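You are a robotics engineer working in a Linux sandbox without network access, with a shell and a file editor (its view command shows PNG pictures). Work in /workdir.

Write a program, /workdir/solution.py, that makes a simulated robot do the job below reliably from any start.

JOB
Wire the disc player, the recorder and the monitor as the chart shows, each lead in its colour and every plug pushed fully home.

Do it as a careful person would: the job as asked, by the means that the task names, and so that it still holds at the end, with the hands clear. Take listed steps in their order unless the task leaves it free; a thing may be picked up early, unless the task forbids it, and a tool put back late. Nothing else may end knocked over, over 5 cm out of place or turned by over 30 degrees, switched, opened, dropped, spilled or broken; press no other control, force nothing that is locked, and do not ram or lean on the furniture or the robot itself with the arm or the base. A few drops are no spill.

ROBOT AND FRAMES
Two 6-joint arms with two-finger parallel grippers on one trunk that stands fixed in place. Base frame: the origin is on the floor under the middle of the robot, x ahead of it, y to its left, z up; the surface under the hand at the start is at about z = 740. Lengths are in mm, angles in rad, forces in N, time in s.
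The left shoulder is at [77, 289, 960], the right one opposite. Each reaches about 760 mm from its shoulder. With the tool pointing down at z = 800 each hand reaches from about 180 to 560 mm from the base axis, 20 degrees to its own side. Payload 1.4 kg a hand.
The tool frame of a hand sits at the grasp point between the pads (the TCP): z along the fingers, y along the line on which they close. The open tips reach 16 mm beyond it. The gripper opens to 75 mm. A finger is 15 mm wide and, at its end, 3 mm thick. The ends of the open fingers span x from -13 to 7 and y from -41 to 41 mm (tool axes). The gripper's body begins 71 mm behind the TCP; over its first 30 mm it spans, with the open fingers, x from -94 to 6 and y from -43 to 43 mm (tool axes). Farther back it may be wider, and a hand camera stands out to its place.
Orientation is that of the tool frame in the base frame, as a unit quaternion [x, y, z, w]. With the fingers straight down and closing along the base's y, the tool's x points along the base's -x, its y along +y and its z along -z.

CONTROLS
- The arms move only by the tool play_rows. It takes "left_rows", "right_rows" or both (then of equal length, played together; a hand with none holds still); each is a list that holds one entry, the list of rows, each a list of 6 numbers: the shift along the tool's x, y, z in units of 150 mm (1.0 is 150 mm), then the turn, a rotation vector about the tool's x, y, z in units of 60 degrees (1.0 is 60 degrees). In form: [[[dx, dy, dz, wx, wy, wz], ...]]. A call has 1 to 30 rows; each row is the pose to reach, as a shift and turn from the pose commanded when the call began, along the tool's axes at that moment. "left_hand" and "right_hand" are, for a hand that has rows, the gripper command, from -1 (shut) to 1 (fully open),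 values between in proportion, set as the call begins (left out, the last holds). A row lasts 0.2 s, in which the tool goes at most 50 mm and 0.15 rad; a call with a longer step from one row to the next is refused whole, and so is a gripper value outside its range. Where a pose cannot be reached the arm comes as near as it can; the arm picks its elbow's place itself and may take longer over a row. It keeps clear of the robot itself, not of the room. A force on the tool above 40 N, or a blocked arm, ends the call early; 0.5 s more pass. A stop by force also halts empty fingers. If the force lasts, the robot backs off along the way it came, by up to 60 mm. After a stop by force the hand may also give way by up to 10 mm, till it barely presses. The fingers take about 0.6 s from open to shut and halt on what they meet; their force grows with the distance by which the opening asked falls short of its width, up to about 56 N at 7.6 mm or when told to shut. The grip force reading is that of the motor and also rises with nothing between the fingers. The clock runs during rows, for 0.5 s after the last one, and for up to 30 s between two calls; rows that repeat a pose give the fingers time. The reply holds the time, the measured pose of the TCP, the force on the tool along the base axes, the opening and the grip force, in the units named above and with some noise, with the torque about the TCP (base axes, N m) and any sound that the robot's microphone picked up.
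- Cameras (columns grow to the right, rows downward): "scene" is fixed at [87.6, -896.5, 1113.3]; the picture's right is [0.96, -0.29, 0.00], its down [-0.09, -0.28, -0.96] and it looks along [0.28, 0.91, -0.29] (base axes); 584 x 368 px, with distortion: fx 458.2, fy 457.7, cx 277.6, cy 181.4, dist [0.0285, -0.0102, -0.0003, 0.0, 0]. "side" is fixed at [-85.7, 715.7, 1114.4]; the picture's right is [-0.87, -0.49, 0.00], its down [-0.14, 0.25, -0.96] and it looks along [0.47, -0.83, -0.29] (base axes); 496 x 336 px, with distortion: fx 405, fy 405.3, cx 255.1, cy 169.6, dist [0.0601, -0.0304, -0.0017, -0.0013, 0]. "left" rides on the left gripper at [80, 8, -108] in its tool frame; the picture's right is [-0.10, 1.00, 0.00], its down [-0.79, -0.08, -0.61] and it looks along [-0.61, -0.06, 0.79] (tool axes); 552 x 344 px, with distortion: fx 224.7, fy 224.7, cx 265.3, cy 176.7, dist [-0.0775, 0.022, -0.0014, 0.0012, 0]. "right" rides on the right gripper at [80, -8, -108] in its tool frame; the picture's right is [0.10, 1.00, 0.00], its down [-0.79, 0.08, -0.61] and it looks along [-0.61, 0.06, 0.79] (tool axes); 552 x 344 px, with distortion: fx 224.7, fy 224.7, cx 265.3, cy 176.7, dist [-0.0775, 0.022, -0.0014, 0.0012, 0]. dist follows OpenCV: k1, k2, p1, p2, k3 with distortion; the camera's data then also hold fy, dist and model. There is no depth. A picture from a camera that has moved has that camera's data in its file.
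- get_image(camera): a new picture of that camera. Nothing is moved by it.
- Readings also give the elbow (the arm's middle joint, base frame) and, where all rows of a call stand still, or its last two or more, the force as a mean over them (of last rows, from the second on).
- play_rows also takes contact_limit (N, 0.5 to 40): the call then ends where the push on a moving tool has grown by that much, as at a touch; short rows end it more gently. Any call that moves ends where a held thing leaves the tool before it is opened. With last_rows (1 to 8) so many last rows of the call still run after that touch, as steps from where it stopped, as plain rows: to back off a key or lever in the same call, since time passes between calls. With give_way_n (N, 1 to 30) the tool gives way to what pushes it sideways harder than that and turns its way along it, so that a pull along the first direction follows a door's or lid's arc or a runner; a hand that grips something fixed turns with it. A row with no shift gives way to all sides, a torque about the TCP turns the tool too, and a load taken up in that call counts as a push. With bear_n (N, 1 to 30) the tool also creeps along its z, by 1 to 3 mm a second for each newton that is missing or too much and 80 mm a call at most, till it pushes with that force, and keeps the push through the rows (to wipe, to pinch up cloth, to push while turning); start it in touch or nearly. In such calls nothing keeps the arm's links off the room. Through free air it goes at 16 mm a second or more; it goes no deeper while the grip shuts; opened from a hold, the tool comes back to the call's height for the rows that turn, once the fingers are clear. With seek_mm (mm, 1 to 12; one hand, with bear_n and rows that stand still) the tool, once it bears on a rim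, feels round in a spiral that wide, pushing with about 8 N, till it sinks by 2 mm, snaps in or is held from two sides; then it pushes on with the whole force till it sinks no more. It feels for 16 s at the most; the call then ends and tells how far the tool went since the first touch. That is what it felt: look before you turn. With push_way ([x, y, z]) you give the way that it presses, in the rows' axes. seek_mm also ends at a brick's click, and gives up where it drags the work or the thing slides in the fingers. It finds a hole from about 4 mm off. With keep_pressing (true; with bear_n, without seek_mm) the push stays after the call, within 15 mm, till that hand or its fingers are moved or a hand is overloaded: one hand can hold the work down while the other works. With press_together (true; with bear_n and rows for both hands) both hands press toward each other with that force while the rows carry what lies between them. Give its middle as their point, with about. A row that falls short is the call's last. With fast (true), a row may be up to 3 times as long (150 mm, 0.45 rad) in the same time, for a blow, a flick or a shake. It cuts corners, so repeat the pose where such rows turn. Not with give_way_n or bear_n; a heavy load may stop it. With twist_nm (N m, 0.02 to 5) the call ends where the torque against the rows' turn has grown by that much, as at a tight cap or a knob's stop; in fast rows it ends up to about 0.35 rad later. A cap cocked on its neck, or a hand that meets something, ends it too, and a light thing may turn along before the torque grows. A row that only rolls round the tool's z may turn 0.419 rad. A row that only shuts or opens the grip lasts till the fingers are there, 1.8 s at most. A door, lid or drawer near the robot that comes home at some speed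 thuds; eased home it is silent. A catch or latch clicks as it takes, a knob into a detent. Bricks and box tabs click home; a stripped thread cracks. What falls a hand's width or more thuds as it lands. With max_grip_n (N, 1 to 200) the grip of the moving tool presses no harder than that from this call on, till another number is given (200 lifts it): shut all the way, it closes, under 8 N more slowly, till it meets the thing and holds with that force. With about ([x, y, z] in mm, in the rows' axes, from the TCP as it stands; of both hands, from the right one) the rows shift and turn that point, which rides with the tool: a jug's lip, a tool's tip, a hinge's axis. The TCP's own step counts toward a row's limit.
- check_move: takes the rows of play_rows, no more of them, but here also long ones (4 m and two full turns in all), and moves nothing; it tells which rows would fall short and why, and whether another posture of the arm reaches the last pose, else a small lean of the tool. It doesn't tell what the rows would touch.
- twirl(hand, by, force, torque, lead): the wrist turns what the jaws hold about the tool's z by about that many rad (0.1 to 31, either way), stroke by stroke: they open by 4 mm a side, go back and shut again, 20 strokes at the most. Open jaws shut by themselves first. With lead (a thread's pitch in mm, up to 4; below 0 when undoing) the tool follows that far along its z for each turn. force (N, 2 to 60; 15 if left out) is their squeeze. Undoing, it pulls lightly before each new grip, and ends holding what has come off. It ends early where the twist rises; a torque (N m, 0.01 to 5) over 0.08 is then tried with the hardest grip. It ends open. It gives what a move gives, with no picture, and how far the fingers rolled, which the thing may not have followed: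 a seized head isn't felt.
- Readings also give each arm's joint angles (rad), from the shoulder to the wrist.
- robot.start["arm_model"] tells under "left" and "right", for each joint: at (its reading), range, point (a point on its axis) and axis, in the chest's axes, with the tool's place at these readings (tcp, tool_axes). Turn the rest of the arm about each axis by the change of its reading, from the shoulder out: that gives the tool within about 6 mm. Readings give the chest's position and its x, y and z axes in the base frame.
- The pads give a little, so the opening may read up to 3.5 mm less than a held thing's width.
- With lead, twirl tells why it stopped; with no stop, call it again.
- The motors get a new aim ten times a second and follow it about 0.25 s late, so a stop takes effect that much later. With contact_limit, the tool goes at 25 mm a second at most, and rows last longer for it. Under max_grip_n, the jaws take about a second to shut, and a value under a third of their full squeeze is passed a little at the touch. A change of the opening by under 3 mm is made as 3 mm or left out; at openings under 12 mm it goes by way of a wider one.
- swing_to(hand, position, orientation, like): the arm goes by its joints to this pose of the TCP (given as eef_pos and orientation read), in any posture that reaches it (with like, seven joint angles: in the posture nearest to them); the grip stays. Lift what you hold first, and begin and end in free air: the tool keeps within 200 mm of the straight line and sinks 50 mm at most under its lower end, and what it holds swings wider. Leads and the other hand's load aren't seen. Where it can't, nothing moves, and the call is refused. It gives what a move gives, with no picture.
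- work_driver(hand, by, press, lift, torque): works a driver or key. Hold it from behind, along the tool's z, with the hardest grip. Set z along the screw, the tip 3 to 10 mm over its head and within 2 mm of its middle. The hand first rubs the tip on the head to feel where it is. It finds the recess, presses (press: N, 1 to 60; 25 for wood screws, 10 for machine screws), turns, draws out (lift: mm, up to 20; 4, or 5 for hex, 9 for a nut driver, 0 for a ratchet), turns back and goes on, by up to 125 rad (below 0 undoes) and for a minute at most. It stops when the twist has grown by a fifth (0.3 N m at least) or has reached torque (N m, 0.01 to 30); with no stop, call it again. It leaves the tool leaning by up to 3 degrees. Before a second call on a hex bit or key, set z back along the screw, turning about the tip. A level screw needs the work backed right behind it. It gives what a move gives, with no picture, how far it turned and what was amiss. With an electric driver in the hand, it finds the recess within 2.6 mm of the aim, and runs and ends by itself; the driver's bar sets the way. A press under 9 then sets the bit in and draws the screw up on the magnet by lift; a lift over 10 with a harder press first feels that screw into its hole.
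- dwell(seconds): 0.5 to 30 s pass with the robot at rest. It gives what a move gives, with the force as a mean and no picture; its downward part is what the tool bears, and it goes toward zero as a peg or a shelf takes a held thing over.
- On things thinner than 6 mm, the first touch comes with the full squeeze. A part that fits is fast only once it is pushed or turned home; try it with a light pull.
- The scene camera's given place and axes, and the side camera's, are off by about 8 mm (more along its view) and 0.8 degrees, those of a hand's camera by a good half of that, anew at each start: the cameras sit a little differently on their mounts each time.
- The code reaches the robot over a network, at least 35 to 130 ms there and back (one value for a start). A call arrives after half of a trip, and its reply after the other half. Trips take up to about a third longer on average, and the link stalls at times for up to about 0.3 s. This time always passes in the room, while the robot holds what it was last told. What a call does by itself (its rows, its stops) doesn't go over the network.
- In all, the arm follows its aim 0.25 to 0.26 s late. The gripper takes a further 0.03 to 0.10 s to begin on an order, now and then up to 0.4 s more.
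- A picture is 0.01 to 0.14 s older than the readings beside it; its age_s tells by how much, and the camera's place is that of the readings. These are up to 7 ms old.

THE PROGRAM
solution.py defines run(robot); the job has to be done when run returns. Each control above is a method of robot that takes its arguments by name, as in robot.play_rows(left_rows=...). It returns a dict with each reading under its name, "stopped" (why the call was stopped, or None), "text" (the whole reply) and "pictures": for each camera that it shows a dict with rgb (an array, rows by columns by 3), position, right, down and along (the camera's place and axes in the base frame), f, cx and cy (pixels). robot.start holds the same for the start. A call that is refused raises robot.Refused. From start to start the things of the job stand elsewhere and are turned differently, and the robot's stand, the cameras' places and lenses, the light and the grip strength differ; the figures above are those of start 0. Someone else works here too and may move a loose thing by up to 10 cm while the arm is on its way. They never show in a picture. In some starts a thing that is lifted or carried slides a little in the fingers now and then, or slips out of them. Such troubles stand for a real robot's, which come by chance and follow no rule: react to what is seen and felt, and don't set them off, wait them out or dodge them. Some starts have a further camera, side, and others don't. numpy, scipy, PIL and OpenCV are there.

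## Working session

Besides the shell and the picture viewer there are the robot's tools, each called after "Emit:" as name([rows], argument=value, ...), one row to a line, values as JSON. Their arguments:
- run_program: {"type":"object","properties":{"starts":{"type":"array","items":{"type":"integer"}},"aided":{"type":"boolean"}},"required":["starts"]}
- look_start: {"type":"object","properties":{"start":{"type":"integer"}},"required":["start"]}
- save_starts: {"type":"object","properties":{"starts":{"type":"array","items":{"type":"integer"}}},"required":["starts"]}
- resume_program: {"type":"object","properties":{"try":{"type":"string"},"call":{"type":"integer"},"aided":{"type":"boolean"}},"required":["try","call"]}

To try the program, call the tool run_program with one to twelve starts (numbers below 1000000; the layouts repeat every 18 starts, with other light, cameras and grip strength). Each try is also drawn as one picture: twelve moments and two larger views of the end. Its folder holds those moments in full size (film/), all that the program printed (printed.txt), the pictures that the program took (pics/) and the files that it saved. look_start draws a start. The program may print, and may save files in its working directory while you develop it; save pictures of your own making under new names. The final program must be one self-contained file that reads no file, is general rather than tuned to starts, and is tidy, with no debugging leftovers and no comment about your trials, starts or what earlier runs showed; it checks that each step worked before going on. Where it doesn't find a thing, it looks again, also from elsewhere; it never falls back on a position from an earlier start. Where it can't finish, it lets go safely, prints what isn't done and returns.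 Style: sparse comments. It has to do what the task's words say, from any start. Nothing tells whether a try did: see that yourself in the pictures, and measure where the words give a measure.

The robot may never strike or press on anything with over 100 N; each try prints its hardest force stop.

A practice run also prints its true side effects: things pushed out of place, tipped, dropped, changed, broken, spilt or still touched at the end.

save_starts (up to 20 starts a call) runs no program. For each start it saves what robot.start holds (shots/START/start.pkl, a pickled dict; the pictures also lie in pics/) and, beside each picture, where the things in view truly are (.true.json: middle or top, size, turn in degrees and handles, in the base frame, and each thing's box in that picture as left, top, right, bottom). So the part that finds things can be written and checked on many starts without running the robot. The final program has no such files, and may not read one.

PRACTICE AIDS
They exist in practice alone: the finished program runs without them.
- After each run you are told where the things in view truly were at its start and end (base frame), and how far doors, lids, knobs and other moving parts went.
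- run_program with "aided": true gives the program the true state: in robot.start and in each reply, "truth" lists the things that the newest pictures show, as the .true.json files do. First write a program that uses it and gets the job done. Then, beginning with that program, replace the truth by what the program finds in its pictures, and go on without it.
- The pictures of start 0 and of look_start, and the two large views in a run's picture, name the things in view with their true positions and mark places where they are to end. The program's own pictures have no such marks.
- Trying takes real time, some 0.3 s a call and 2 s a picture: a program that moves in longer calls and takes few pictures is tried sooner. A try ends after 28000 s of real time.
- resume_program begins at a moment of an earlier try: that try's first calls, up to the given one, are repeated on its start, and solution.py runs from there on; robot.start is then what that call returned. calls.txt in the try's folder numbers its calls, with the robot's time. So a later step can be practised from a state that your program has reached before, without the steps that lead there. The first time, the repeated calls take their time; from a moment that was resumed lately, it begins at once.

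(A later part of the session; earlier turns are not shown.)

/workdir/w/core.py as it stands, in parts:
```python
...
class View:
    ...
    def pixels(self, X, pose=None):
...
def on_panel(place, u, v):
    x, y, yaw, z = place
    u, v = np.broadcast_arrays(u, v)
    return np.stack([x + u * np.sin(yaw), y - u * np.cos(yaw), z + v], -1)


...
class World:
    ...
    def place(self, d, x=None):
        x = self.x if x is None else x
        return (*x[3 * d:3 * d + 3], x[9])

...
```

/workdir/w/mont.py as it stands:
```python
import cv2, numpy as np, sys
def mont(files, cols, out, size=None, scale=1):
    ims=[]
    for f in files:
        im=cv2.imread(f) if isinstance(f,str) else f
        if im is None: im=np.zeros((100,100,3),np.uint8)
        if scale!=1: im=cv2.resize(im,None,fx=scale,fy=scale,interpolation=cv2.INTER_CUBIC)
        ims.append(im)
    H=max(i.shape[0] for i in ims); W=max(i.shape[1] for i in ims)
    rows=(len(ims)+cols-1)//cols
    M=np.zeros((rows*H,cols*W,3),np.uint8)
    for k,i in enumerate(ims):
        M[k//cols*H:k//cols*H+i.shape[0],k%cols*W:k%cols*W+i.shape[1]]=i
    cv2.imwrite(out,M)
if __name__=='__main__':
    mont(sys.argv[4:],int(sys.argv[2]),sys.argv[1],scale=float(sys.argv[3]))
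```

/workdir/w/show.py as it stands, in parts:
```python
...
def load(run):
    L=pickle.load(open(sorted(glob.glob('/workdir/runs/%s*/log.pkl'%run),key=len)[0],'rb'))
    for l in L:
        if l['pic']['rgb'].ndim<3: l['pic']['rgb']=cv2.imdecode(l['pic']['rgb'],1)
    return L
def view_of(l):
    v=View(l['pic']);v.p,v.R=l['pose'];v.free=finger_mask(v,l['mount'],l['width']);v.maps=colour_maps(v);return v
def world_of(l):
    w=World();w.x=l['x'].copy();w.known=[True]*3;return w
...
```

```bash
cd /workdir && cat w/dev.py w/x2.py w/stub.py w/merge.py w/rep.py w/show.py w/seg.py; ls runs
```

```text
import sys,time,pickle,traceback,builtins
sys.path.insert(0,'/workdir/w')
import job
from job import *
np.set_printoptions(precision=1,suppress=True,linewidth=200)
rad=np.radians
Plug.__repr__=lambda p:'<%s %.0f %.0f %.0f° w%.2f>'%(p.colour,p.centre[0],p.centre[1],np.degrees(p.yaw),p.worth)
_dbg=[]
def dbg(*a):
    if not _dbg: _dbg.append(open('dbg.txt','w'))
    _dbg[0].write(' '.join(str(x) for x in a)+'\n');_dbg[0].flush()
class Counted:
    def __init__(s,r,n=0): s.r=r;s.n=n;s.start=r.start;s.Refused=r.Refused;s.truth=None;s.moves=[]
    def __getattr__(s,k):
        f=getattr(s.r,k)
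        def g(**kw):
            s.n+=1;r=f(**kw)
            if k=='get_image': s.last=r
            extra=[l for l in r.get('text','').split('\n') if ('out of reach' in l or not l.startswith(('left','right','time','chest','stops so far'))) and k!='get_image']
            if extra or r.get('stopped'): dbg('   TEXT',s.n,r.get('stopped'),extra)
            return r
        return g
class Dev(Job):
    def __init__(s,robot):
        s.log=[];s.moves=[];s.t0=time.time();Job.__init__(s,Counted(robot))
    def note(s,*w): dbg('[%d #%d]'%(s.robot.n,len(s.log)-1),*w)
    def look(s,a,**kw):
        w=s.world;b=w.camera(a,a.q);v=Job.look(s,a,**kw);r=s.robot.last;f=sys._getframe(1).f_code.co_name
        pic=dict(r['pictures'][a.side]);pic['rgb']=cv2.imencode('.png',pic['rgb'])[1]
        jump=v.p+140*v.R[:,2]-b[0]-140*b[1][:,2]
        s.log.append(dict(side=a.side,tag=f,pic=pic,q=a.q,order=a.order,play=a.play,width=a.width,pose=(v.p,v.R),mount=a.mount,x=w.x.copy(),truth=r.get('truth'),tool=w.tool(a),n=s.robot.n,marks=len(v.marks),jump=jump,lead=getattr(s,'now',None)))
        if np.linalg.norm(jump)>8 or len(v.marks)<3: s.note('   look',f,a.side,len(v.marks),'jump',jump)
        return v
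    def move(s,a,poses,*x,**kw):
        q0=a.q;ok=Job.move(s,a,poses,*x,**kw);p,R=s.world.tool(a)
        s.moves.append(dict(side=a.side,q0=q0,q=a.q,order=a.order,target=s.joints(a,*poses[-1]),lag=a.lag.copy(),err=p-poses[-1][0],kw=kw,tag=sys._getframe(1).f_code.co_name,slack=a.slack(a.q)))
        if np.linalg.norm(p-poses[-1][0])>7: s.note('   move',a.side,poses[-1][0],'err',p-poses[-1][0])
        return ok
    def wire(s,lead):
        if not lead.open: return
        s.now=lead.colour;s.snap('lead%d'%s.leads.index(lead));s.note('==== lead',lead.colour,lead.sockets,'t %.0f'%(time.time()-s.t0));return Job.wire(s,lead)
    def refind(s,lead):
        s.cur=lead;s.snap('p%d'%s.robot.n);return Job.refind(s,lead)
    def snap(s,name):
        dbg('SNAP',name,'call',s.robot.n)
        for a in s.arms: a.robot=None
        for l in s.leads:
            for p in l.plugs: p.view=None
        pickle.dump({**{k:v for k,v in s.__dict__.items() if k not in('robot','log','moves')},'n':s.robot.n},open('snap_%s.pkl'%name,'wb'))
        for a in s.arms: a.robot=s.robot
    def save(s):
        pickle.dump(s.log,open('log.pkl','wb'));pickle.dump(s.moves,open('moves.pkl','wb'));dbg('END t %.0f calls %d'%(time.time()-s.t0,s.robot.n))
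def resume(robot,run,name,cls=Dev):
    st=pickle.load(open('/workdir/runs/%s/snap_%s.pkl'%(run,name),'rb'))
    c=cls.__new__(cls);c.__dict__.update(st);c.robot=Counted(robot,st['n']);c.log=[];c.moves=[];c.t0=time.time()
    for a in c.arms: a.robot=c.robot
    return c
import sys; sys.path.insert(0,'/workdir/w')
from x1 import *
def order_for(s,arm,socket,tip,force,depth,down=0.,nod=0.,roll=0.,up=0.):
    def pose(d):
        p,R=s.socket_pose(socket,tip,d,up,nod);R2=R@turn(AXIS*roll);return p+R@tip-R2@tip,R2
    q=s.joints(arm,*pose(depth+np.copysign(4,force)))
    way=np.sign(s.joints(arm,*pose(depth+np.copysign(14,force)),q)-q)
    push=s.world.socket(*socket)[1]*force-UP*down
    return q+arm.lead(q,way)+arm.jacobian(q,tip-AXIS*5)[:3].T@push/1000/STIFFNESS
def cycle(c,arm,socket,tip,names):
    st=STANDS[socket[0]]
    for name in names:
        arm.snapped=False
        for F in (6,9): felt,_=c.press(arm,socket,tip,F)
        depth=felt[0];x0=c.world.socket(*socket)[0];out=[]
        for F in range(11,28,2):
            if arm.snapped: break
            D=max(F-st,0)*{'none':0,'half':.6}.get(name,1.15)
            if name not in('old',): D=min(D,9)
            o=lambda **k:order_for(c,arm,socket,tip,F,depth,D,**k)
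            if name=='roll': rows=[o(roll=-.1),o(roll=.1),o(),o()]
            elif name=='pulse': rows=[order_for(c,arm,socket,tip,3,depth)]*2+[o()]*2
            elif name=='nod+': rows=[o(nod=.05)]*2
            elif name=='nod-': rows=[o(nod=-.04)]*2
            elif name=='rock': rows=[o(nod=.04),o(nod=-.02),o(nod=.01)]
            else: rows=[o(nod=.01)]*2
            ok=arm.send(rows);f=c.offset(arm,socket,tip)-[GIVE*F,0,0];out.append(round(f[0],1))
            if f[0]>depth+9 or not ok: break
        c.true(arm,socket,'end');c.relax(arm);c.world.loosen(socket[0],5);c.sight_panel(arm,socket[0],doubt=2)
        c.note('CYCLE',name,'SNAP' if arm.snapped else 'no','F',F,'depth %.1f'%depth,[float(x) for x in out],'slid',c.world.socket(*socket)[0]-x0)
        if arm.snapped:
            c.move(arm,[c.socket_pose(socket,tip,13.5)],step=3,learn=False);arm.send([arm.order]*2,17);c.move(arm,[c.socket_pose(socket,tip,9)],step=3,learn=False);c.look(arm);c.move(arm,[c.socket_pose(socket,tip,13)],step=3,learn=False);arm.send([arm.order]*4,0)
        d=c.offset(arm,socket,tip)[0]
        for F in range(-5,-28,-2):
            arm.send([order_for(c,arm,socket,tip,F,d+3,min(1.15*max(-F-st+2,0),10))]*2)
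            if c.offset(arm,socket,tip)[0]-GIVE*F<d-5: break
        c.relax(arm);c.true(arm,socket,'pulled',F)
        c.move(arm,[c.socket_pose(socket,tip,-25)],step=10,learn=False);c.world.loosen(socket[0],5);c.sight_panel(arm,socket[0],doubt=2)
        for lift in (0,2,-2,4,-4):
            t=tip-NORMAL*lift;c.line_up(arm,socket,t);c.move(arm,[c.socket_pose(socket,t,2)],step=5,learn=False)
            f=[c.press(arm,socket,t,F)[0] for F in (3,6,8)]
            if f[2][0]>4: tip=t;break
            c.move(arm,[c.socket_pose(socket,tip,-25)],step=10)
        else: return
def go(robot,run,snap,names):
    c=resume(robot,run,snap,X);side,socket,tip=c.args;arm=c.arms[side=='right']
    try: cycle(c,arm,socket,tip,names)
    finally: c.save()
def nxt(L):
    import os
    k=int(open('/workdir/w/ctr').read());open('/workdir/w/ctr','w').write(str(k+1));return L[k]
def ramp(robot,run,snap,name,Dof,rows_of=None,Fs=range(11,30,2)):
    c=resume(robot,run,snap,X);side,socket,tip=c.args;arm=c.arms[side=='right'];depth=c.offset(arm,socket,tip)[0]-GIVE*9
    c.note('RAMP',name,'depth %.1f'%depth)
    for F in Fs:
        D=Dof(F);o=lambda F=F,D=D,dd=0,**k:order_for(c,arm,socket,tip,F,depth+dd,D,**k)
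        ok=arm.send(rows_of(o,F) if rows_of else [o(nod=.01)]*2)
        r=c.robot.get_image(camera=side);f=c.offset(arm,socket,tip)-[GIVE*F,0,0]
        J=arm.jacobian(arm.q,tip-AXIS*5)*np.repeat([.001,1],3)[:,None];w=np.linalg.solve(J.T,(arm.order-arm.q)*STIFFNESS)
        c.true(arm,socket,'F',F,'D %.1f'%D,f,'spring',w[:3],(w[3:]*100).round(),'SNAP'*arm.snapped)
        if arm.snapped or not ok or f[0]>depth+14: break
    c.save()
def light(robot,run,snap,name):
    c=resume(robot,run,snap,X);side,socket,tip=c.args;arm=c.arms[side=='right']
    def grip(n): arm.read(c.robot.play_rows(**{side+'_rows':[[[0]*6]*4],side+'_hand':-1.},max_grip_n=n))
    def P(F,**k):
        f,_=c.press(arm,socket,tip,F,**k);c.true(arm,socket,name,F,k,f,'SNAP'*arm.snapped)
    c.true(arm,socket,name)
    if name=='light':
        P(5);grip(8);P(5);P(7);P(9);grip(4);P(5);P(7);grip(200);P(9)
    if name=='nod':
        for nod in (-.05,-.1,-.15,-.2,-.1,0): P(9,nod=nod)
    depth=c.offset(arm,socket,tip)[0]-3
    for F in range(11,28,2):
        P(F,depth=depth)
        if arm.snapped: break
    c.save()
import sys; sys.path.insert(0,'/workdir/w')
from dev import *
def run(robot):
    c=Dev(robot)
    try: c.work()
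    except Failed as why: print('Stopped',why)
    finally:
        c.finish(); c.save()
import re
parts=[open('/workdir/w/%s.py'%n).read() for n in ('core','plugs','job')]
parts[1]=parts[1].replace('from core import *\n\n','')
parts[2]=parts[2].replace('from plugs import *\n','').replace('from scipy.optimize import linear_sum_assignment\n\n','')
parts[0]=parts[0].replace('import least_squares','import least_squares, linear_sum_assignment')
s='\n\n'.join(parts)
s=s.replace('    def note(self, *words):\n        pass\n\n','')
s=re.sub(r'^ *self\.note\(.*\n','',s,flags=re.M)
compile(s,'solution.py','exec')
open('/workdir/w/merged.py','w').write(s)
print(len(s.split('\n')),'lines')
import sys,re,glob
for d in sorted(glob.glob('/workdir/runs/%s*'%sys.argv[1])):
    try: t=open(d+'/dbg.txt').read()
    except: continue
    ok=len(re.findall('RESULT.*heard',t));print('=====',d.split('/')[-1],'heard',ok,re.findall('END.*',t),'max F',re.findall(r'push (\S+) .*SNAP\n.*push.*SNAP',t))
    for l in t.split('\n'):
        if re.search('FAILED|PUT OFF|SILENT|sideways|stopped in|thud|lay_anew|out of reach',l): print('  ',l[:190])
import sys;sys.path.insert(0,'/workdir/w')
from dev import *
from mont import mont
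import glob
def load(run):
    L=pickle.load(open(sorted(glob.glob('/workdir/runs/%s*/log.pkl'%run),key=len)[0],'rb'))
    for l in L:
        if l['pic']['rgb'].ndim<3: l['pic']['rgb']=cv2.imdecode(l['pic']['rgb'],1)
    return L
def view_of(l):
    v=View(l['pic']);v.p,v.R=l['pose'];v.free=finger_mask(v,l['mount'],l['width']);v.maps=colour_maps(v);return v
def world_of(l):
    w=World();w.x=l['x'].copy();w.known=[True]*3;return w
NEAR=(156,90,416,290)
def show(run,sel,cols=3,crop=None,scale=1,out='/workdir/w/a.png',gain=1.2):
    L=load(run);ims=[]
    for i,l in enumerate(L):
        if not (sel(i,l) if callable(sel) else i in sel): continue
        im=l['pic']['rgb'][::-1,::-1,::-1]
        if crop: im=im[crop[1]:crop[3],crop[0]:crop[2]]
        im=cv2.resize(np.clip(im*gain,0,255).astype(np.uint8),None,fx=scale,fy=scale,interpolation=cv2.INTER_CUBIC)
        cv2.putText(im,'%d %s %s'%(i,l['side'][0],l['tag']),(4,16),0,.55,(0,255,0),1);ims.append(im)
    mont(ims,cols,out)
import sys,re,glob
d=sorted(glob.glob('/workdir/runs/%s*'%sys.argv[1]),key=len)[0];a,b=int(sys.argv[2]),int(sys.argv[3]);n=0;out=[]
for l in open(d+'/dbg.txt').read().split('\n'):
    m=re.match(r'\[(\d+) ',l) or re.match(r' *TEXT (\d+)',l)
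    if m: n=int(m[1])
    if a<=n<=b and not l.startswith('SNAP'):
        l=re.sub(r'(\d\.\d)\d+',r'\1',l) if 'push' in l or 'sideways' in l else l
        l=re.sub(r' +',' ',l).replace('[ ','[')
        if 'TEXT' in l: l=l[:80]
        if ' push ' in l and out and ' push ' in out[-1]: out[-1]+=' | '+l.split(' push ')[1]
        else: out.append(l[:220])
print('\n'.join(out))
002_start0
003_start0
004_start0
005_start0
006_start0
007_start0
008_start0
009_start1
009_start10
009_start11
009_start12
009_start2
009_start3
009_start4
009_start5
009_start6
009_start7
009_start8
009_start9
010_start0
010_start13
010_start14
010_start15
010_start16
010_start17
011_start0
012_start0
013_start1
013_start2
013_start3
013_start4
014_start2
015_start2
016_start2
017_start2
018_start2
019_start2
020_start4
021_start2
022_start2
023_start2
024_start10
024_start3
025_start0
025_start10
026_start0
027_start0
028_start0
028_start1
028_start2
028_start4
028_start5
028_start6
029_start7
030_start2
031_start11
031_start2
031_start4
031_start6
031_start8
031_start9
032_start2
033_start2
034_start2
035_start2
036_start4
037_start4
```

```bash
cd /workdir && cat w/x1.py | head -80; ls runs/031_start6 | head -30; python3 - <<'E'
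import sys;sys.path.insert(0,'w')
from show import *
L=load('031_start6')
for i in range(48,56): print(i,L[i]['n'],L[i]['tag'],L[i]['side'],L[i]['tool'][0])
E
```

```text
import sys; sys.path.insert(0,'/workdir/w')
from dev import *
NORMAL=tool_axes(0,PITCH)[2];SIDE=np.array([0,1.,0])
class Stop(Exception): pass
class X(Dev):
    def true(s,arm,socket,*w):
        T=s.robot.get_image(camera=arm.side)['truth'];spot=s.world.socket(*socket)[0]
        T=[t for t in T if t['name']==s.now+' plug']
        if not T: return
        t=min(T,key=lambda t:np.linalg.norm(np.array(t['centre'])-spot))
        p,R=s.world.tool(arm)
        s.note('   true',*w,t['centre'],'tilt',t['tilt']-90,'yaw',t['yaw']+90,'tool %.1f'%(np.degrees(np.arcsin((R@AXIS)[2]))),'w',arm.width)
    def nudge(s,arm,pose):
        q=s.joints(arm,*pose);step=q-arm.q
        order=np.where(step*arm.play>0,arm.order+step,q+arm.lead(q,step))
        arm.send([np.where(abs(step)>5e-4,order,arm.order)]*2)
    def aim(s,arm,socket,tip):
        s.move(arm,[s.socket_pose(socket,tip,-13),s.socket_pose(socket,tip,-7)],step=6)
        errs=[s.offset(arm,socket,tip)]
        for depth in (-5.5,-4,-3):
            if np.linalg.norm(errs[-1][1:])<.6: break
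            s.nudge(arm,s.socket_pose(socket,tip,depth));errs.append(s.offset(arm,socket,tip))
        s.note('aim',*errs)
    def peck(s,arm,socket,tip):
        start=s.offset(arm,socket,tip)[0]
        q0,order=arm.q,arm.order
        path=[s.joints(arm,*s.socket_pose(socket,tip,d)) for d in np.r_[np.arange(start+2,9,2.),9]]
        way=path[-1]-path[0]
        lead=np.where(way*arm.play>0,order-q0,arm.lead(q0,way))
        arm.send([q+lead for q in path+path[-1:]])
        felt=s.offset(arm,socket,tip);s.note('peck',felt);s.true(arm,socket)
        return felt
    def plug_in(s,arm,socket,colour,centre):
        tip=s.check_grip(arm,socket,colour,centre+AXIS*TIP[colour])
        s.move(arm,[s.socket_pose(socket,tip,-32,15),s.socket_pose(socket,tip,-25)],step=25)
        s.sight_panel(arm,socket[0])
        s.move(arm,[s.socket_pose(socket,tip,-11)],step=8);s.look(arm)
        d0=s.peck(arm,socket,tip-SIDE*6*arm.sign)[0]
        sight=unit(tip-arm.mount[0]);sight[1]=0
        tip=tip-sight*d0/(sight@AXIS)
        for left,up in ((0,0),(0,2),(0,-2),(1.7,1),(-1.7,1),(1.7,-1),(-1.7,-1),(0,4),(0,-4)):
            t=tip-SIDE*left-NORMAL*up
            s.aim(arm,socket,t)
            felt=s.peck(arm,socket,t)
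            if felt[0]>1.8: break
        else: raise Failed('no hole')
        s.note('HOLE',colour,socket,arm.side,'d0 %.1f'%d0,(left,up),felt);tip=t;arm.snapped=False
        s.args=(arm.side,socket,tip);s.snap('e%d'%s.robot.n)
        for force in (3,6,9):
            felt,_=s.press(arm,socket,tip,force)
        s.true(arm,socket)
        s.snap('s%d'%s.robot.n)
        if not(arm.snapped or s.seat(arm,socket,tip,felt[0])):
            s.true(arm,socket,'JAM');s.draw_out(arm,socket,tip);s.move(arm,[s.socket_pose(socket,tip,-30)],step=15);raise Failed('jam')
        s.note('RESULT',socket,'heard')
        s.count=getattr(s,'count',0)+1
        if s.count>=6: s.let_go(arm);raise Stop()
def run(robot):
    c=X(robot)
    try: c.work()
    except (Failed,Stop) as why: print('Stopped',why)
    finally: c.save()
calls.txt
dbg.txt
film
film.png
log.pkl
moves.pkl
pics
printed.txt
snap_e1116.pkl
snap_e1186.pkl
snap_e1259.pkl
snap_e1331.pkl
snap_e1711.pkl
snap_e1930.pkl
snap_e1988.pkl
snap_e2163.pkl
snap_e2224.pkl
snap_e2351.pkl
snap_e294.pkl
snap_e665.pkl
snap_e67.pkl
snap_lead0.pkl
snap_lead1.pkl
snap_lead2.pkl
snap_lead3.pkl
snap_lead4.pkl
snap_lead5.pkl
snap_p1077.pkl
snap_p1087.pkl
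snap_p1160.pkl
48 286 plug_in left [491.  332.9 797.9]
49 307 scan left [339.4 212.9 921.7]
50 309 locate left [388.9 201.  819.8]
51 313 locate left [392.1 200.4 773.5]
52 320 check_grip left [453.2 165.4 834.2]
53 322 sight_panel left [489.  163.  795.9]
54 324 plug_in left [491.5 165.2 790.5]
55 378 scan left [334.5 199.1 921.1]
```

```bash
cd /workdir && python3 w/seg.py 031_start6 296 345 | cut -c1-260; python3 - <<'E'
import sys;sys.path.insert(0,'w')
from show import *
L=load('031_start6')
for i in (53,54):
    for t in L[i]['truth']: print(i,{k:t[k] for k in t if k in('name','centre','yaw','tilt','size','top')})
    w=world_of(L[i]);print([w.place(d) for d in range(3)])
E
```

```text
[296 #48] push 6 0.0 [4.2 0.9 1.4]  | 9 0.0 [7.8 0.4 1.9] 
[298 #48] true [530.0, 340.0, 785.0] tilt 0 yaw 0.0 tool 0.5 w 11.5
[299 #48] push 12 1.7 [8.9 0.6 1.5]  | 14 4.0 [8.2 0.6 1.5]  | 16 6.3 [8. 0.6 0.5] 
 TEXT 302 None ['heard: snap']
[302 #48] push 18 8.6 [12. 0.1 1.4] SNAP
[303 #48] RESULT (0, 'VIDEO OUT') heard
[307 #49] refind [<yellow 397 198 -52° w0.70>, <yellow 515 -61 114° w0.15>]
[307 #49] next connect <yellow 397 198 -52° w4.48> False left [0. 28.] ((1, 'VIDEO IN'),)
[309 #50] seen [<yellow 396 197 -50° w0.72>]
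[309 #50] shift [3.6 8.2 0. ]
[313 #51] seen [<yellow 393 197 -53° w0.46>]
[313 #51] fouling 0
[315 #51] held [-0.4 1.7 11. ] 11.5
[320 #52] tip 1.5
[323 #53] move left [505.8 162.9 796.8] err [-13.9 2.8 -5.9]
[325 #54] peck [-23.7 1.4 -15.3]
[326 #54] true [516.0, 180.0, 773.0] tilt -14 yaw -4.0 tool -6.7 w 11.5
[330 #54] aim [-2.5 1.2 4. ] [-3.7 -0.4 1.7] [-3.3 -0.5 -0.7] [-3.1 -0.1 1. ]
[331 #54] peck [-2.8 0.3 -6.5]
[332 #54] true [515.0, 174.0, 791.0] tilt -9 yaw -3.0 tool -2.1 w 11.5
[335 #54] aim [-4.9 1.5 -0.1] [-4.4 0.3 0.6] [-3.7 0.1 0.4]
[336 #54] peck [-2.7 -0.1 -6. ]
[337 #54] true [514.0, 173.0, 793.0] tilt -9 yaw -3.0 tool -2.2 w 11.5
[341 #54] aim [-10. 2. -1.8] [-2.6 0.2 2.7] [-6.1 1.2 -1. ] [-3.1 0.2 0.6]
[342 #54] peck [-2.5 0.4 -8.5]
[343 #54] true [514.0, 173.0, 787.0] tilt -9 yaw -3.0 tool -2.3 w 11.5
53 {'name': 'yellow lead', 'centre': [429.0, 263.0, 769.0]}
53 {'name': 'yellow plug', 'centre': [536.0, 340.0, 785.0], 'size': [13.0, 13.0, 56.0], 'yaw': -90.0, 'tilt': 90}
53 {'name': 'yellow plug', 'centre': [513.0, 173.0, 784.0], 'size': [13.0, 13.0, 56.0], 'yaw': -92.0, 'tilt': 83}
53 {'name': 'white lead', 'centre': [400.0, 118.0, 743.0]}
53 {'name': 'white plug', 'centre': [504.0, 123.0, 746.0], 'size': [13.0, 13.0, 56.0], 'yaw': -113.0, 'tilt': 90}
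53 {'name': 'white plug', 'centre': [487.0, 46.0, 746.0], 'size': [13.0, 13.0, 56.0], 'yaw': -110.0, 'tilt': 90}
53 {'name': 'red lead', 'centre': [298.0, 208.0, 743.0]}
53 {'name': 'red plug', 'centre': [403.0, 255.0, 747.0], 'size': [13.0, 13.0, 56.0], 'yaw': -83.0, 'tilt': 90}
53 {'name': 'red plug', 'centre': [403.0, 177.0, 746.0], 'size': [13.0, 13.0, 56.0], 'yaw': -87.0, 'tilt': 90}
53 {'name': 'black lead', 'centre': [291.0, 20.0, 743.0]}
53 {'name': 'black plug', 'centre': [388.0, 47.0, 746.0], 'size': [13.0, 13.0, 52.0], 'yaw': -98.0, 'tilt': 90}
53 {'name': 'black plug', 'centre': [391.0, -13.0, 746.0], 'size': [13.0, 13.0, 52.0], 'yaw': -89.0, 'tilt': 90}
53 {'name': 'yellow lead', 'centre': [298.0, -246.0, 743.0]}
53 {'name': 'yellow plug', 'centre': [409.0, -264.0, 746.0], 'size': [13.0, 13.0, 56.0], 'yaw': -121.0, 'tilt': 90}
53 {'name': 'yellow plug', 'centre': [368.0, -333.0, 746.0], 'size': [13.0, 13.0, 56.0], 'yaw': -121.0, 'tilt': 90}
53 {'name': 'white lead', 'centre': [375.0, -116.0, 751.0]}
[(np.float64(538.6944907963127), np.float64(328.22371831974715), np.float64(-0.02953536733915449), np.float64(786.8287113211894)), (np.float64(556.9183871538365), np.float64(161.4687015214598), np.float64(-0.02836745201349875), np.float64(786.8287113211894)), (np.float64(520.9083726244121), np.float64(-234.21125786468636), np.float64(-0.03229565280171102), np.float64(786.8287113211894))]
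54 {'name': 'yellow lead', 'centre': [429.0, 264.0, 768.0]}
54 {'name': 'yellow plug', 'centre': [536.0, 340.0, 785.0], 'size': [13.0, 13.0, 56.0], 'yaw': -90.0, 'tilt': 90}
54 {'name': 'yellow plug', 'centre': [515.0, 175.0, 778.0], 'size': [13.0, 13.0, 56.0], 'yaw': -94.0, 'tilt': 80}
54 {'name': 'white lead', 'centre': [400.0, 118.0, 743.0]}
54 {'name': 'white plug', 'centre': [504.0, 123.0, 746.0], 'size': [13.0, 13.0, 56.0], 'yaw': -113.0, 'tilt': 90}
54 {'name': 'white plug', 'centre': [487.0, 46.0, 746.0], 'size': [13.0, 13.0, 56.0], 'yaw': -110.0, 'tilt': 90}
54 {'name': 'red lead', 'centre': [298.0, 208.0, 743.0]}
54 {'name': 'red plug', 'centre': [403.0, 255.0, 747.0], 'size': [13.0, 13.0, 56.0], 'yaw': -83.0, 'tilt': 90}
54 {'name': 'red plug', 'centre': [403.0, 177.0, 746.0], 'size': [13.0, 13.0, 56.0], 'yaw': -87.0, 'tilt': 90}
54 {'name': 'black lead', 'centre': [291.0, 20.0, 743.0]}
54 {'name': 'black plug', 'centre': [388.0, 47.0, 746.0], 'size': [13.0, 13.0, 52.0], 'yaw': -98.0, 'tilt': 90}
54 {'name': 'black plug', 'centre': [391.0, -13.0, 746.0], 'size': [13.0, 13.0, 52.0], 'yaw': -89.0, 'tilt': 90}
54 {'name': 'yellow lead', 'centre': [298.0, -246.0, 743.0]}
54 {'name': 'yellow plug', 'centre': [409.0, -264.0, 746.0], 'size': [13.0, 13.0, 56.0], 'yaw': -121.0, 'tilt': 90}
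54 {'name': 'yellow plug', 'centre': [368.0, -333.0, 746.0], 'size': [13.0, 13.0, 56.0], 'yaw': -121.0, 'tilt': 90}
54 {'name': 'white lead', 'centre': [375.0, -116.0, 751.0]}
[(np.float64(538.6159925314098), np.float64(328.3534070563009), np.float64(-0.029092067291599282), np.float64(786.7801153652531)), (np.float64(556.8597988985309), np.float64(161.391975125463), np.float64(-0.02820981874485743), np.float64(786.7801153652531)), (np.float64(520.9235202618196), np.float64(-234.27635553842637), np.float64(-0.03212447630821579), np.float64(786.7801153652531))]
```

```bash
cd /workdir && cat > solution.py <<'E'
import sys; sys.path.insert(0,'/workdir/w')
from dev import *
def run(robot):
    for c in ('scene','side','left','right'):
        try:
            r=robot.get_image(camera=c);cv2.imwrite('v_%s.png'%c,r['pictures'][c]['rgb'][...,::-1])
            print(c,[t for t in r.get('truth',[]) if 'plug' not in t['name'] and 'lead' not in t['name']])
        except Exception as e: print(c,e)
    print(r['text'])
E
ls shots | head -30; cat shots/6/pics/*scene.true.json | head -c 3000
```

```text
0
1
10
11
12
13
14
15
16
17
2
3
4
5
6
7
8
9
{"time_s": 0.0, "things": [{"name": "yellow lead", "centre": [303.0, 244.0, 744.0], "corners": [[376.0, 295.0, 746.0], [246.0, 260.0, 745.0], [255.0, 206.0, 745.0], [388.0, 216.0, 746.0]], "top_z": 746.0, "box": [201, 170, 258, 191]}, {"name": "yellow plug", "centre": [401.0, 298.0, 746.0], "size": [13.0, 13.0, 56.0], "yaw": -81.0, "tilt": 90, "foot_top_z": [740.0, 753.0], "box": [247, 166, 265, 171]}, {"name": "yellow plug", "centre": [413.0, 219.0, 746.0], "size": [13.0, 13.0, 56.0], "yaw": -82.0, "tilt": 90, "foot_top_z": [740.0, 753.0], "box": [258, 176, 277, 183]}, {"name": "white lead", "centre": [412.0, 114.0, 743.0], "corners": [[380.0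, 159.0, 742.0], [358.0, 106.0, 742.0], [472.0, 53.0, 746.0], [496.0, 129.0, 746.0]], "top_z": 746.0, "box": [253, 189, 309, 207]}, {"name": "white plug", "centre": [520.0, 121.0, 746.0], "size": [13.0, 13.0, 56.0], "yaw": -108.0, "tilt": 90, "foot_top_z": [740.0, 753.0], "box": [307, 187, 329, 192]}, {"name": "white plug", "centre": [496.0, 45.0, 746.0], "size": [13.0, 13.0, 56.0], "yaw": -109.0, "tilt": 90, "foot_top_z": [740.0, 753.0], "box": [309, 202, 331, 207]}, {"name": "red lead", "centre": [298.0, 208.0, 743.0], "corners": [[377.0, 252.0, 746.0], [241.0, 231.0, 742.0], [251.0, 176.0, 742.0], [376.0, 177.0, 746.0]], "top_z": 746.0, "box": [201, 176, 258, 197]}, {"name": "red plug", "centre": [403.0, 255.0, 746.0], "size": [13.0, 13.0, 56.0], "yaw": -82.0, "tilt": 90, "foot_top_z": [740.0, 753.0], "box": [251, 171, 270, 178]}, {"name": "red plug", "centre": [402.0, 178.0, 746.0], "size": [13.0, 13.0, 56.0], "yaw": -87.0, "tilt": 90, "foot_top_z": [740.0, 753.0], "box": [258, 184, 278, 190]}, {"name": "black lead", "centre": [292.0, 19.0, 744.0], "corners": [[365.0, 50.0, 746.0], [250.0, 55.0, 742.0], [242.0, -3.0, 742.0], [370.0, -15.0, 747.0]], "top_z": 748.0, "box": [211, 211, 276, 236]}, {"name": "black plug", "centre": [388.0, 47.0, 746.0], "size": [13.0, 13.0, 52.0], "yaw": -98.0, "tilt": 90, "foot_top_z": [740.0, 753.0], "box": [266, 208, 288, 214]}, {"name": "black plug", "centre": [394.0, -14.0, 747.0], "size": [13.0, 13.0, 52.0], "yaw": -87.0, "tilt": 88, "foot_top_z": [739.0, 754.0], "box": [276, 220, 297, 227]}, {"name": "yellow lead", "centre": [298.0, -246.0, 743.0], "corners": [[264.0, -197.0, 742.0], [237.0, -244.0, 742.0], [346.0, -320.0, 746.0], [386.0, -251.0, 746.0]], "top_z": 746.0, "box": [236, 284, 322, 325]}, {"name": "yellow plug", "centre":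 [409.0, -264.0, 746.0], "size": [13.0, 13.0, 56.0], "yaw": -121.0, "tilt": 90, "foot_top_z": [740.0, 753.0], "box": [321, 289, 354, 299]}, {"name": "yellow plug", "centre": [368.0, -333.0, 746.0], "size": [13.0, 13.0, 56.0], "yaw": -121.0, "tilt": 90, "foot_top_z": [740.0, 753.0], "box": [314, 321, 349, 332]}, {"name": "white lead", "centre": [351.0, -65.0, 743.0], "corners": [[322.0, -19.0, 742.0], [299.0, -75.0, 742.0], [408.0, -129.0, 746.0], [436.0, -55.0, 746.0]], "top_z": 746.0, "box": [245, 229, 309, 253]}]}
```

Emit:
resume_program(try="031_start6", call=325, aided=true)

```text
start 6: the program ran to its end; ended at 563 s after 4 calls; force stops 0; side effects: av yellow lead0 b is still touched; picture: runs/038_start6/film.png
truly, at the start (base frame, mm): yellow lead middle [303.0, 244.0, 744.0]; yellow plug middle [401.0, 298.0, 746.0], turned -81.0 degrees; yellow plug middle [413.0, 219.0, 746.0], turned -82.0 degrees; white lead middle [412.0, 114.0, 743.0]; white plug middle [520.0, 121.0, 746.0], turned -108.0 degrees; white plug middle [496.0, 45.0, 746.0], turned -109.0 degrees; red lead middle [298.0, 208.0, 743.0]; red plug middle [403.0, 255.0, 746.0], turned -82.0 degrees; red plug middle [402.0, 178.0, 746.0], turned -87.0 degrees; black lead middle [292.0, 19.0, 744.0]; black plug middle [388.0, 47.0, 746.0], turned -98.0 degrees; black plug middle [394.0, -14.0, 747.0], turned -87.0 degrees; yellow lead middle [298.0, -246.0, 743.0]; yellow plug middle [409.0, -264.0, 746.0], turned -121.0 degrees; yellow plug middle [368.0, -333.0, 746.0], turned -121.0 degrees; white lead middle [351.0, -65.0, 743.0]
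truly, at the end (base frame, mm): yellow lead middle [429.0, 266.0, 768.0]; yellow plug middle [536.0, 340.0, 785.0], turned -90.0 degrees; yellow plug middle [516.0, 180.0, 773.0], turned -94.0 degrees; white lead middle [400.0, 118.0, 743.0]; white plug middle [504.0, 123.0, 746.0], turned -113.0 degrees; white plug middle [487.0, 46.0, 746.0], turned -110.0 degrees; red lead middle [298.0, 208.0, 743.0]; red plug middle [403.0, 255.0, 747.0], turned -83.0 degrees; red plug middle [403.0, 177.0, 746.0], turned -87.0 degrees; black lead middle [291.0, 20.0, 743.0]; black plug middle [388.0, 47.0, 746.0], turned -98.0 degrees; black plug middle [391.0, -13.0, 746.0], turned -89.0 degrees; yellow lead middle [298.0, -246.0, 743.0]; yellow plug middle [409.0, -264.0, 746.0], turned -121.0 degrees; yellow plug middle [368.0, -333.0, 746.0], turned -121.0 degrees; white lead middle [375.0, -116.0, 751.0]
scene []
side []
left []
right []
taken
```

```bash
cd /workdir && ls runs/038_start6 && python3 - <<'E'
import cv2,numpy as np
d='runs/038_start6/'
import glob
ims=[cv2.imread(f) for f in sorted(glob.glob(d+'v_*.png'))]
print([i.shape for i in ims])
ims=[cv2.resize(i,(900,570),interpolation=cv2.INTER_CUBIC) for i in ims]
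while len(ims)<4: ims.append(ims[0]*0)
cv2.imwrite('w/a.png',np.vstack([np.hstack(ims[:2]),np.hstack(ims[2:4])]))
E
```

```text
calls.txt
film
film.png
pics
printed.txt
solution.py
v_left.png
v_right.png
v_scene.png
v_side.png
[(344, 552, 3), (344, 552, 3), (368, 584, 3), (336, 496, 3)]
```

View /workdir/w/a.png

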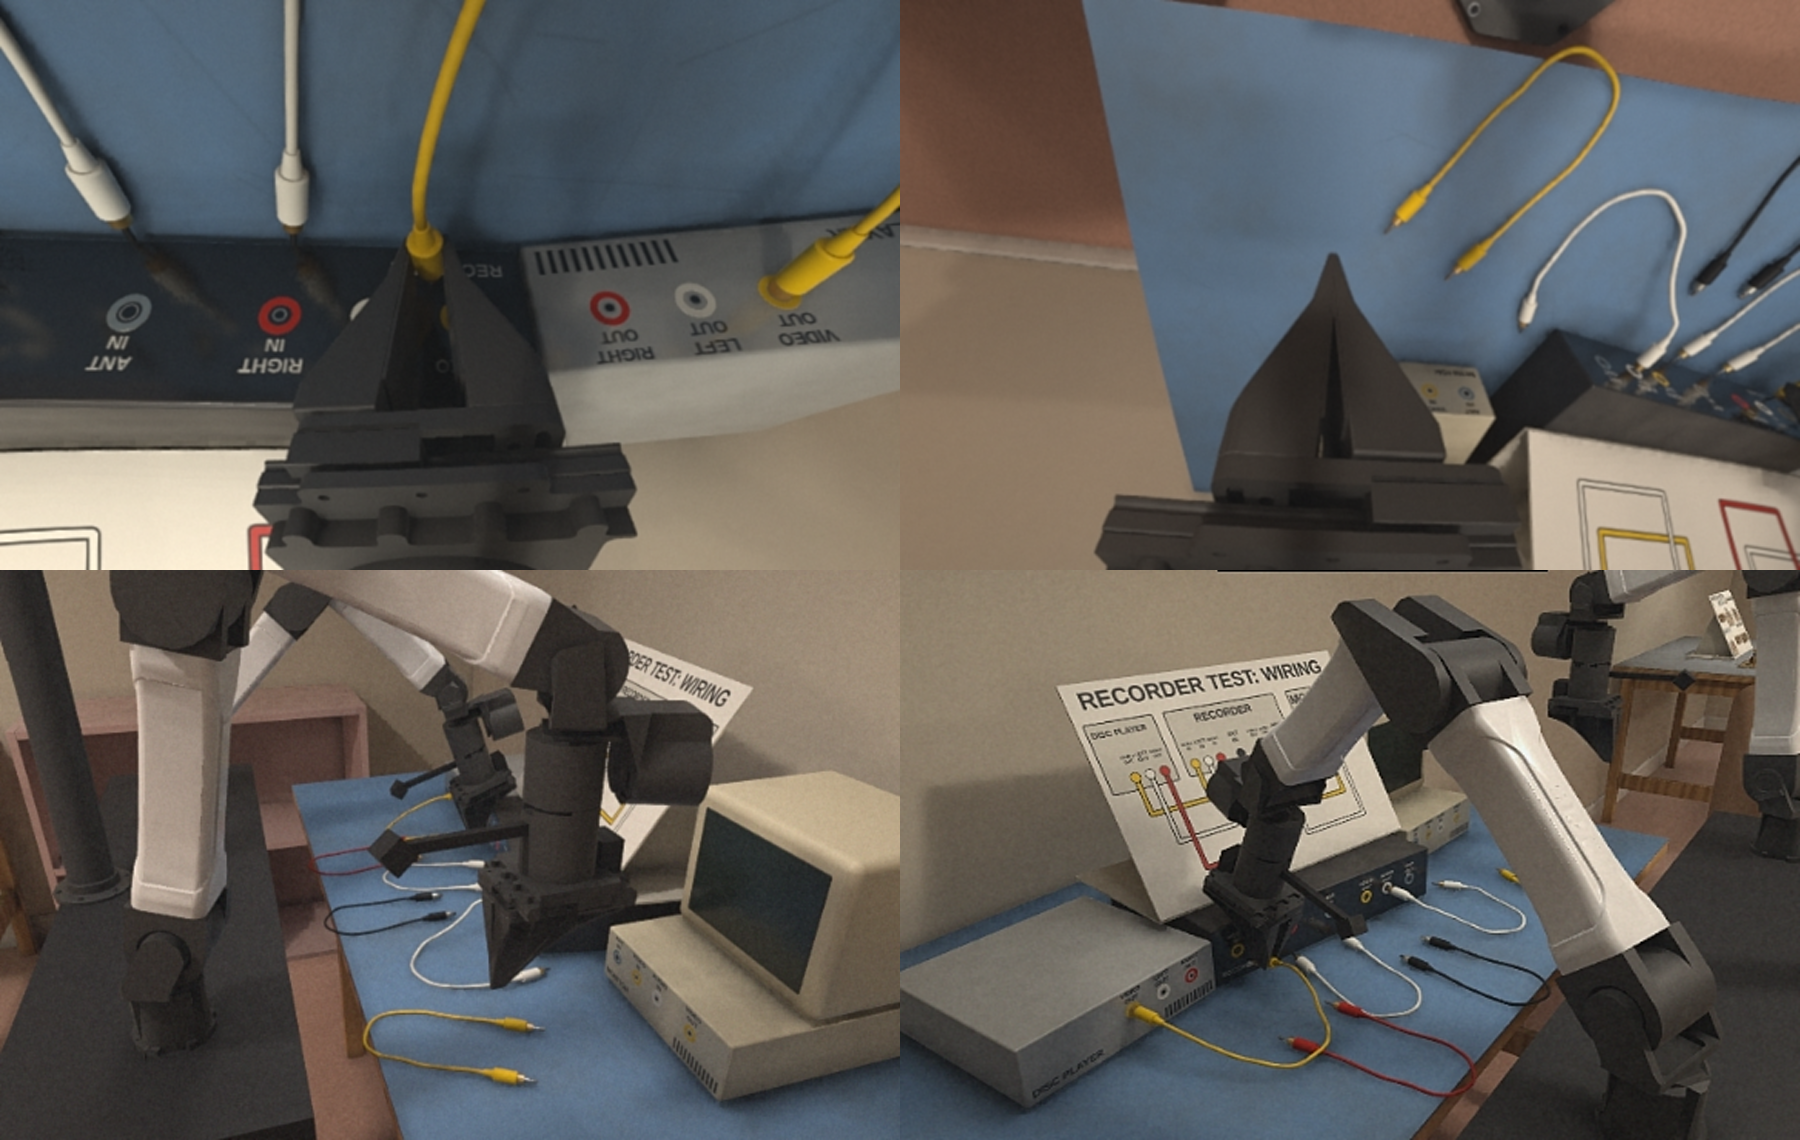

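```bash
cd /workdir && python3 - <<'E'
import sys;sys.path.insert(0,'w')
from show import *
L=load('031_start6')
for i in range(8,62):
    l=L[i];w=world_of(l)
    print(i,l['n'],l['tag'],l['side'][0],l['marks'],np.round(l['x'][:9]*[1,1,57.3,1,1,57.3,1,1,57.3],1),[t['centre'] for t in l['truth'] if t['name']=='white plug' and t['centre'][1]>-200][:4])
ims=[]
for i in (49,52,53,54):
    l=L[i];v=view_of(l);w=world_of(l);im=cv2.resize(v.rgb[...,::-1].astype(np.uint8),None,fx=1.6,fy=1.6)
    for d in range(3):
        for u,_ in PANELS[d].sockets.values():
            px=v.pixels(on_panel(w.place(d),u,0.))*1.6;cv2.circle(im,tuple(int(k) for k in px),4,(0,255,0),1)
        px=v.pixels(on_panel(w.place(d),np.linspace(*PANELS[d].span,30),-45.))*1.6
        cv2.polylines(im,[px.astype(np.int32)],False,(0,255,0),1)
    ims.append(im[::-1,::-1].copy())
mont(ims,2,'w/a.png')
E
```

```text
8 19 scan r 30 [ 539.3  326.4   -1.9  555.3  159.6   -2.3  516.3 -237.6   -2.8] [[520.0, 121.0, 746.0], [496.0, 45.0, 746.0]]
9 22 scan l 20 [ 538.8  325.9   -1.9  554.9  159.3   -2.2  516.2 -237.8   -2.7] [[520.0, 121.0, 746.0], [496.0, 45.0, 746.0]]
10 24 scan l 11 [ 539.   326.1   -1.9  555.2  159.6   -2.2  516.3 -237.8   -2.7] [[520.0, 121.0, 746.0], [496.0, 45.0, 746.0]]
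11 26 scan l 15 [ 538.2  326.4   -1.9  554.7  159.9   -2.1  516.3 -237.6   -2.6] [[520.0, 121.0, 746.0], [496.0, 45.0, 746.0]]
12 28 scan l 20 [ 538.4  326.2   -2.   554.9  159.7   -2.1  516.5 -237.7   -2.6] [[520.0, 121.0, 746.0], [496.0, 45.0, 746.0]]
13 30 scan l 23 [ 538.3  326.3   -2.   554.9  159.9   -2.   516.6 -237.7   -2.6] [[520.0, 121.0, 746.0], [496.0, 45.0, 746.0]]
14 32 scan l 31 [ 539.2  325.3   -2.   555.4  158.7   -2.1  516.7 -238.8   -2.6] [[520.0, 121.0, 746.0], [496.0, 45.0, 746.0]]
15 35 scan r 31 [ 539.3  325.8   -1.9  555.8  159.1   -2.1  517.7 -238.1   -2.5] [[520.0, 121.0, 746.0], [496.0, 45.0, 746.0]]
16 37 scan r 24 [ 539.3  326.1   -1.9  555.9  159.4   -2.   518.1 -237.9   -2.4] [[520.0, 121.0, 746.0], [496.0, 45.0, 746.0]]
17 39 scan r 32 [ 539.4  326.1   -1.9  555.9  159.3   -2.1  518.  -237.7   -2.4] [[520.0, 121.0, 746.0], [496.0, 45.0, 746.0]]
18 41 locate r 23 [ 539.5  328.2   -1.7  556.7  161.4   -1.8  520.2 -235.7   -2.2] [[520.0, 121.0, 746.0], [496.0, 45.0, 746.0]]
19 44 locate r 19 [ 539.5  328.7   -1.6  556.8  162.    -1.8  520.6 -235.1   -2.2] [[520.0, 121.0, 746.0], [496.0, 45.0, 746.0]]
20 50 check_grip r 13 [ 539.5  328.3   -1.7  556.7  161.7   -1.8  520.2 -235.6   -2.2] [[520.0, 121.0, 746.0], [496.0, 45.0, 746.0]]
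21 52 sight_panel r 12 [ 539.6  330.3   -1.6  556.9  163.7   -1.8  520.7 -233.4   -2.2] [[520.0, 121.0, 746.0], [496.0, 45.0, 746.0]]
22 54 plug_in r 12 [ 539.5  330.1   -1.6  556.9  163.6   -1.7  520.8 -233.7   -2.2] [[520.0, 121.0, 746.0], [496.0, 45.0, 746.0]]
23 93 scan r 22 [ 538.9  329.4   -1.7  556.9  163.5   -1.8  519.2 -233.1   -2.1] [[504.0, 123.0, 746.0], [487.0, 46.0, 746.0]]
24 95 locate r 9 [ 538.3  330.3   -1.6  557.1  164.1   -1.6  520.5 -231.8   -1.9] [[504.0, 123.0, 746.0], [487.0, 46.0, 746.0]]
25 99 scan r 21 [ 538.3  330.3   -1.7  557.2  164.1   -1.6  520.6 -231.5   -1.9] [[504.0, 123.0, 746.0], [487.0, 46.0, 746.0]]
26 101 locate r 10 [ 538.7  329.7   -1.8  557.1  163.9   -1.7  519.6 -232.5   -2. ] [[504.0, 123.0, 746.0], [487.0, 46.0, 746.0]]
27 104 locate r 7 [ 538.9  329.5   -1.8  557.1  163.8   -1.7  519.5 -232.9   -2. ] [[504.0, 123.0, 746.0], [487.0, 46.0, 746.0]]
28 111 check_grip r 5 [ 539.1  329.3   -1.8  557.   163.7   -1.7  519.3 -233.4   -2. ] [[504.0, 123.0, 746.0], [487.0, 46.0, 746.0]]
29 113 sight_panel r 8 [ 539.2  329.2   -1.8  557.   163.7   -1.7  519.5 -233.4   -2. ] [[504.0, 123.0, 746.0], [487.0, 46.0, 746.0]]
30 115 plug_in r 9 [ 539.1  329.2   -1.8  557.1  163.8   -1.7  519.5 -233.4   -2. ] [[504.0, 123.0, 746.0], [487.0, 46.0, 746.0]]
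31 166 scan r 21 [ 538.7  329.5   -1.8  557.1  163.7   -1.7  520.  -231.8   -2. ] [[504.0, 123.0, 746.0], [487.0, 46.0, 746.0]]
32 168 locate r 12 [ 539.1  329.3   -1.8  557.2  164.    -1.6  520.  -232.4   -2. ] [[504.0, 123.0, 746.0], [487.0, 46.0, 746.0]]
33 171 locate r 9 [ 539.3  329.3   -1.8  557.2  164.    -1.6  520.1 -232.5   -2.1] [[504.0, 123.0, 746.0], [487.0, 46.0, 746.0]]
34 178 check_grip r 4 [ 539.3  328.8   -1.9  557.1  163.7   -1.7  519.7 -233.2   -2.1] [[504.0, 123.0, 746.0], [487.0, 46.0, 746.0]]
35 180 sight_panel r 9 [ 539.4  328.6   -1.9  557.   163.6   -1.7  519.6 -233.4   -2.1] [[504.0, 123.0, 746.0], [487.0, 46.0, 746.0]]
36 182 plug_in r 9 [ 539.3  328.5   -1.9  557.   163.5   -1.7  519.5 -233.5   -2.1] [[504.0, 123.0, 746.0], [487.0, 46.0, 746.0]]
37 233 scan r 21 [ 538.8  328.8   -1.9  557.1  163.6   -1.7  519.4 -232.1   -2. ] [[504.0, 123.0, 746.0], [487.0, 46.0, 746.0]]
38 237 locate l 7 [ 539.3  328.3   -1.9  557.8  162.7   -1.8  520.2 -232.5   -2. ] [[504.0, 123.0, 746.0], [487.0, 46.0, 746.0]]
39 245 scan r 20 [ 539.   328.6   -1.9  557.8  162.7   -1.8  519.9 -232.1   -2. ] [[504.0, 123.0, 746.0], [487.0, 46.0, 746.0]]
40 249 locate l 10 [ 539.5  328.4   -1.9  558.   162.3   -1.8  520.6 -232.4   -2. ] [[504.0, 123.0, 746.0], [487.0, 46.0, 746.0]]
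41 254 scan r 21 [ 539.6  328.7   -1.9  558.   162.3   -1.8  520.4 -232.2   -2. ] [[504.0, 123.0, 746.0], [487.0, 46.0, 746.0]]
42 262 scan r 21 [ 540.   328.3   -1.9  558.1  162.4   -1.8  520.5 -233.    -2. ] [[504.0, 123.0, 746.0], [487.0, 46.0, 746.0]]
43 271 scan l 5 [ 539.8  328.6   -1.9  558.1  162.4   -1.8  520.2 -233.1   -2. ] [[504.0, 123.0, 746.0], [487.0, 46.0, 746.0]]
44 273 locate l 3 [ 539.1  329.5   -1.9  558.1  162.4   -1.8  520.9 -232.6   -2. ] [[504.0, 123.0, 746.0], [487.0, 46.0, 746.0]]
45 276 locate l 3 [ 538.7  329.5   -1.8  558.   162.5   -1.8  520.9 -232.6   -2. ] [[504.0, 123.0, 746.0], [487.0, 46.0, 746.0]]
46 282 check_grip l 2 [ 539.5  329.7   -1.8  558.   162.3   -1.8  521.3 -232.7   -2. ] [[504.0, 123.0, 746.0], [487.0, 46.0, 746.0]]
47 284 sight_panel l 5 [ 539.8  329.4   -1.8  558.1  162.2   -1.8  521.1 -232.9   -2. ] [[504.0, 123.0, 746.0], [487.0, 46.0, 746.0]]
48 286 plug_in l 6 [ 540.   329.1   -1.8  558.2  162.1   -1.8  521.1 -233.1   -2. ] [[504.0, 123.0, 746.0], [487.0, 46.0, 746.0]]
49 307 scan l 7 [ 539.3  328.6   -1.8  558.1  162.    -1.8  520.9 -233.5   -2. ] [[504.0, 123.0, 746.0], [487.0, 46.0, 746.0]]
50 309 locate l 6 [ 539.1  327.2   -1.7  557.2  161.6   -1.7  520.2 -234.4   -1.9] [[504.0, 123.0, 746.0], [487.0, 46.0, 746.0]]
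51 313 locate l 6 [ 539.6  327.6   -1.7  557.3  161.6   -1.7  520.6 -234.3   -1.9] [[504.0, 123.0, 746.0], [487.0, 46.0, 746.0]]
52 320 check_grip l 8 [ 539.2  328.    -1.7  557.1  161.6   -1.6  520.8 -234.1   -1.9] [[504.0, 123.0, 746.0], [487.0, 46.0, 746.0]]
53 322 sight_panel l 7 [ 538.7  328.2   -1.7  556.9  161.5   -1.6  520.9 -234.2   -1.9] [[504.0, 123.0, 746.0], [487.0, 46.0, 746.0]]
54 324 plug_in l 7 [ 538.6  328.4   -1.7  556.9  161.4   -1.6  520.9 -234.3   -1.8] [[504.0, 123.0, 746.0], [487.0, 46.0, 746.0]]
55 378 scan l 9 [ 537.2  327.9   -1.6  556.9  161.3   -1.6  521.4 -234.6   -1.9] [[504.0, 123.0, 746.0], [487.0, 46.0, 746.0]]
56 380 locate l 6 [ 539.2  327.9   -1.6  557.3  160.7   -1.7  522.1 -235.3   -1.9] [[504.0, 123.0, 746.0], [487.0, 46.0, 746.0]]
57 384 locate l 6 [ 539.2  327.8   -1.6  557.3  160.7   -1.7  522.  -235.3   -1.9] [[504.0, 123.0, 746.0], [487.0, 46.0, 746.0]]
58 391 check_grip l 9 [ 539.4  327.4   -1.7  557.4  160.6   -1.7  521.7 -235.5   -1.9] [[504.0, 123.0, 746.0], [487.0, 46.0, 746.0]]
59 393 sight_panel l 7 [ 539.   327.5   -1.7  557.3  160.4   -1.7  521.9 -235.6   -1.9] [[504.0, 123.0, 746.0], [487.0, 46.0, 746.0]]
60 395 plug_in l 7 [ 539.   327.7   -1.6  557.3  160.4   -1.7  522.  -235.5   -1.9] [[504.0, 123.0, 746.0], [487.0, 46.0, 746.0]]
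61 448 scan l 9 [ 537.9  327.7   -1.5  557.3  160.4   -1.7  522.8 -235.9   -1.8] [[504.0, 124.0, 746.0], [487.0, 46.0, 746.0]]
```

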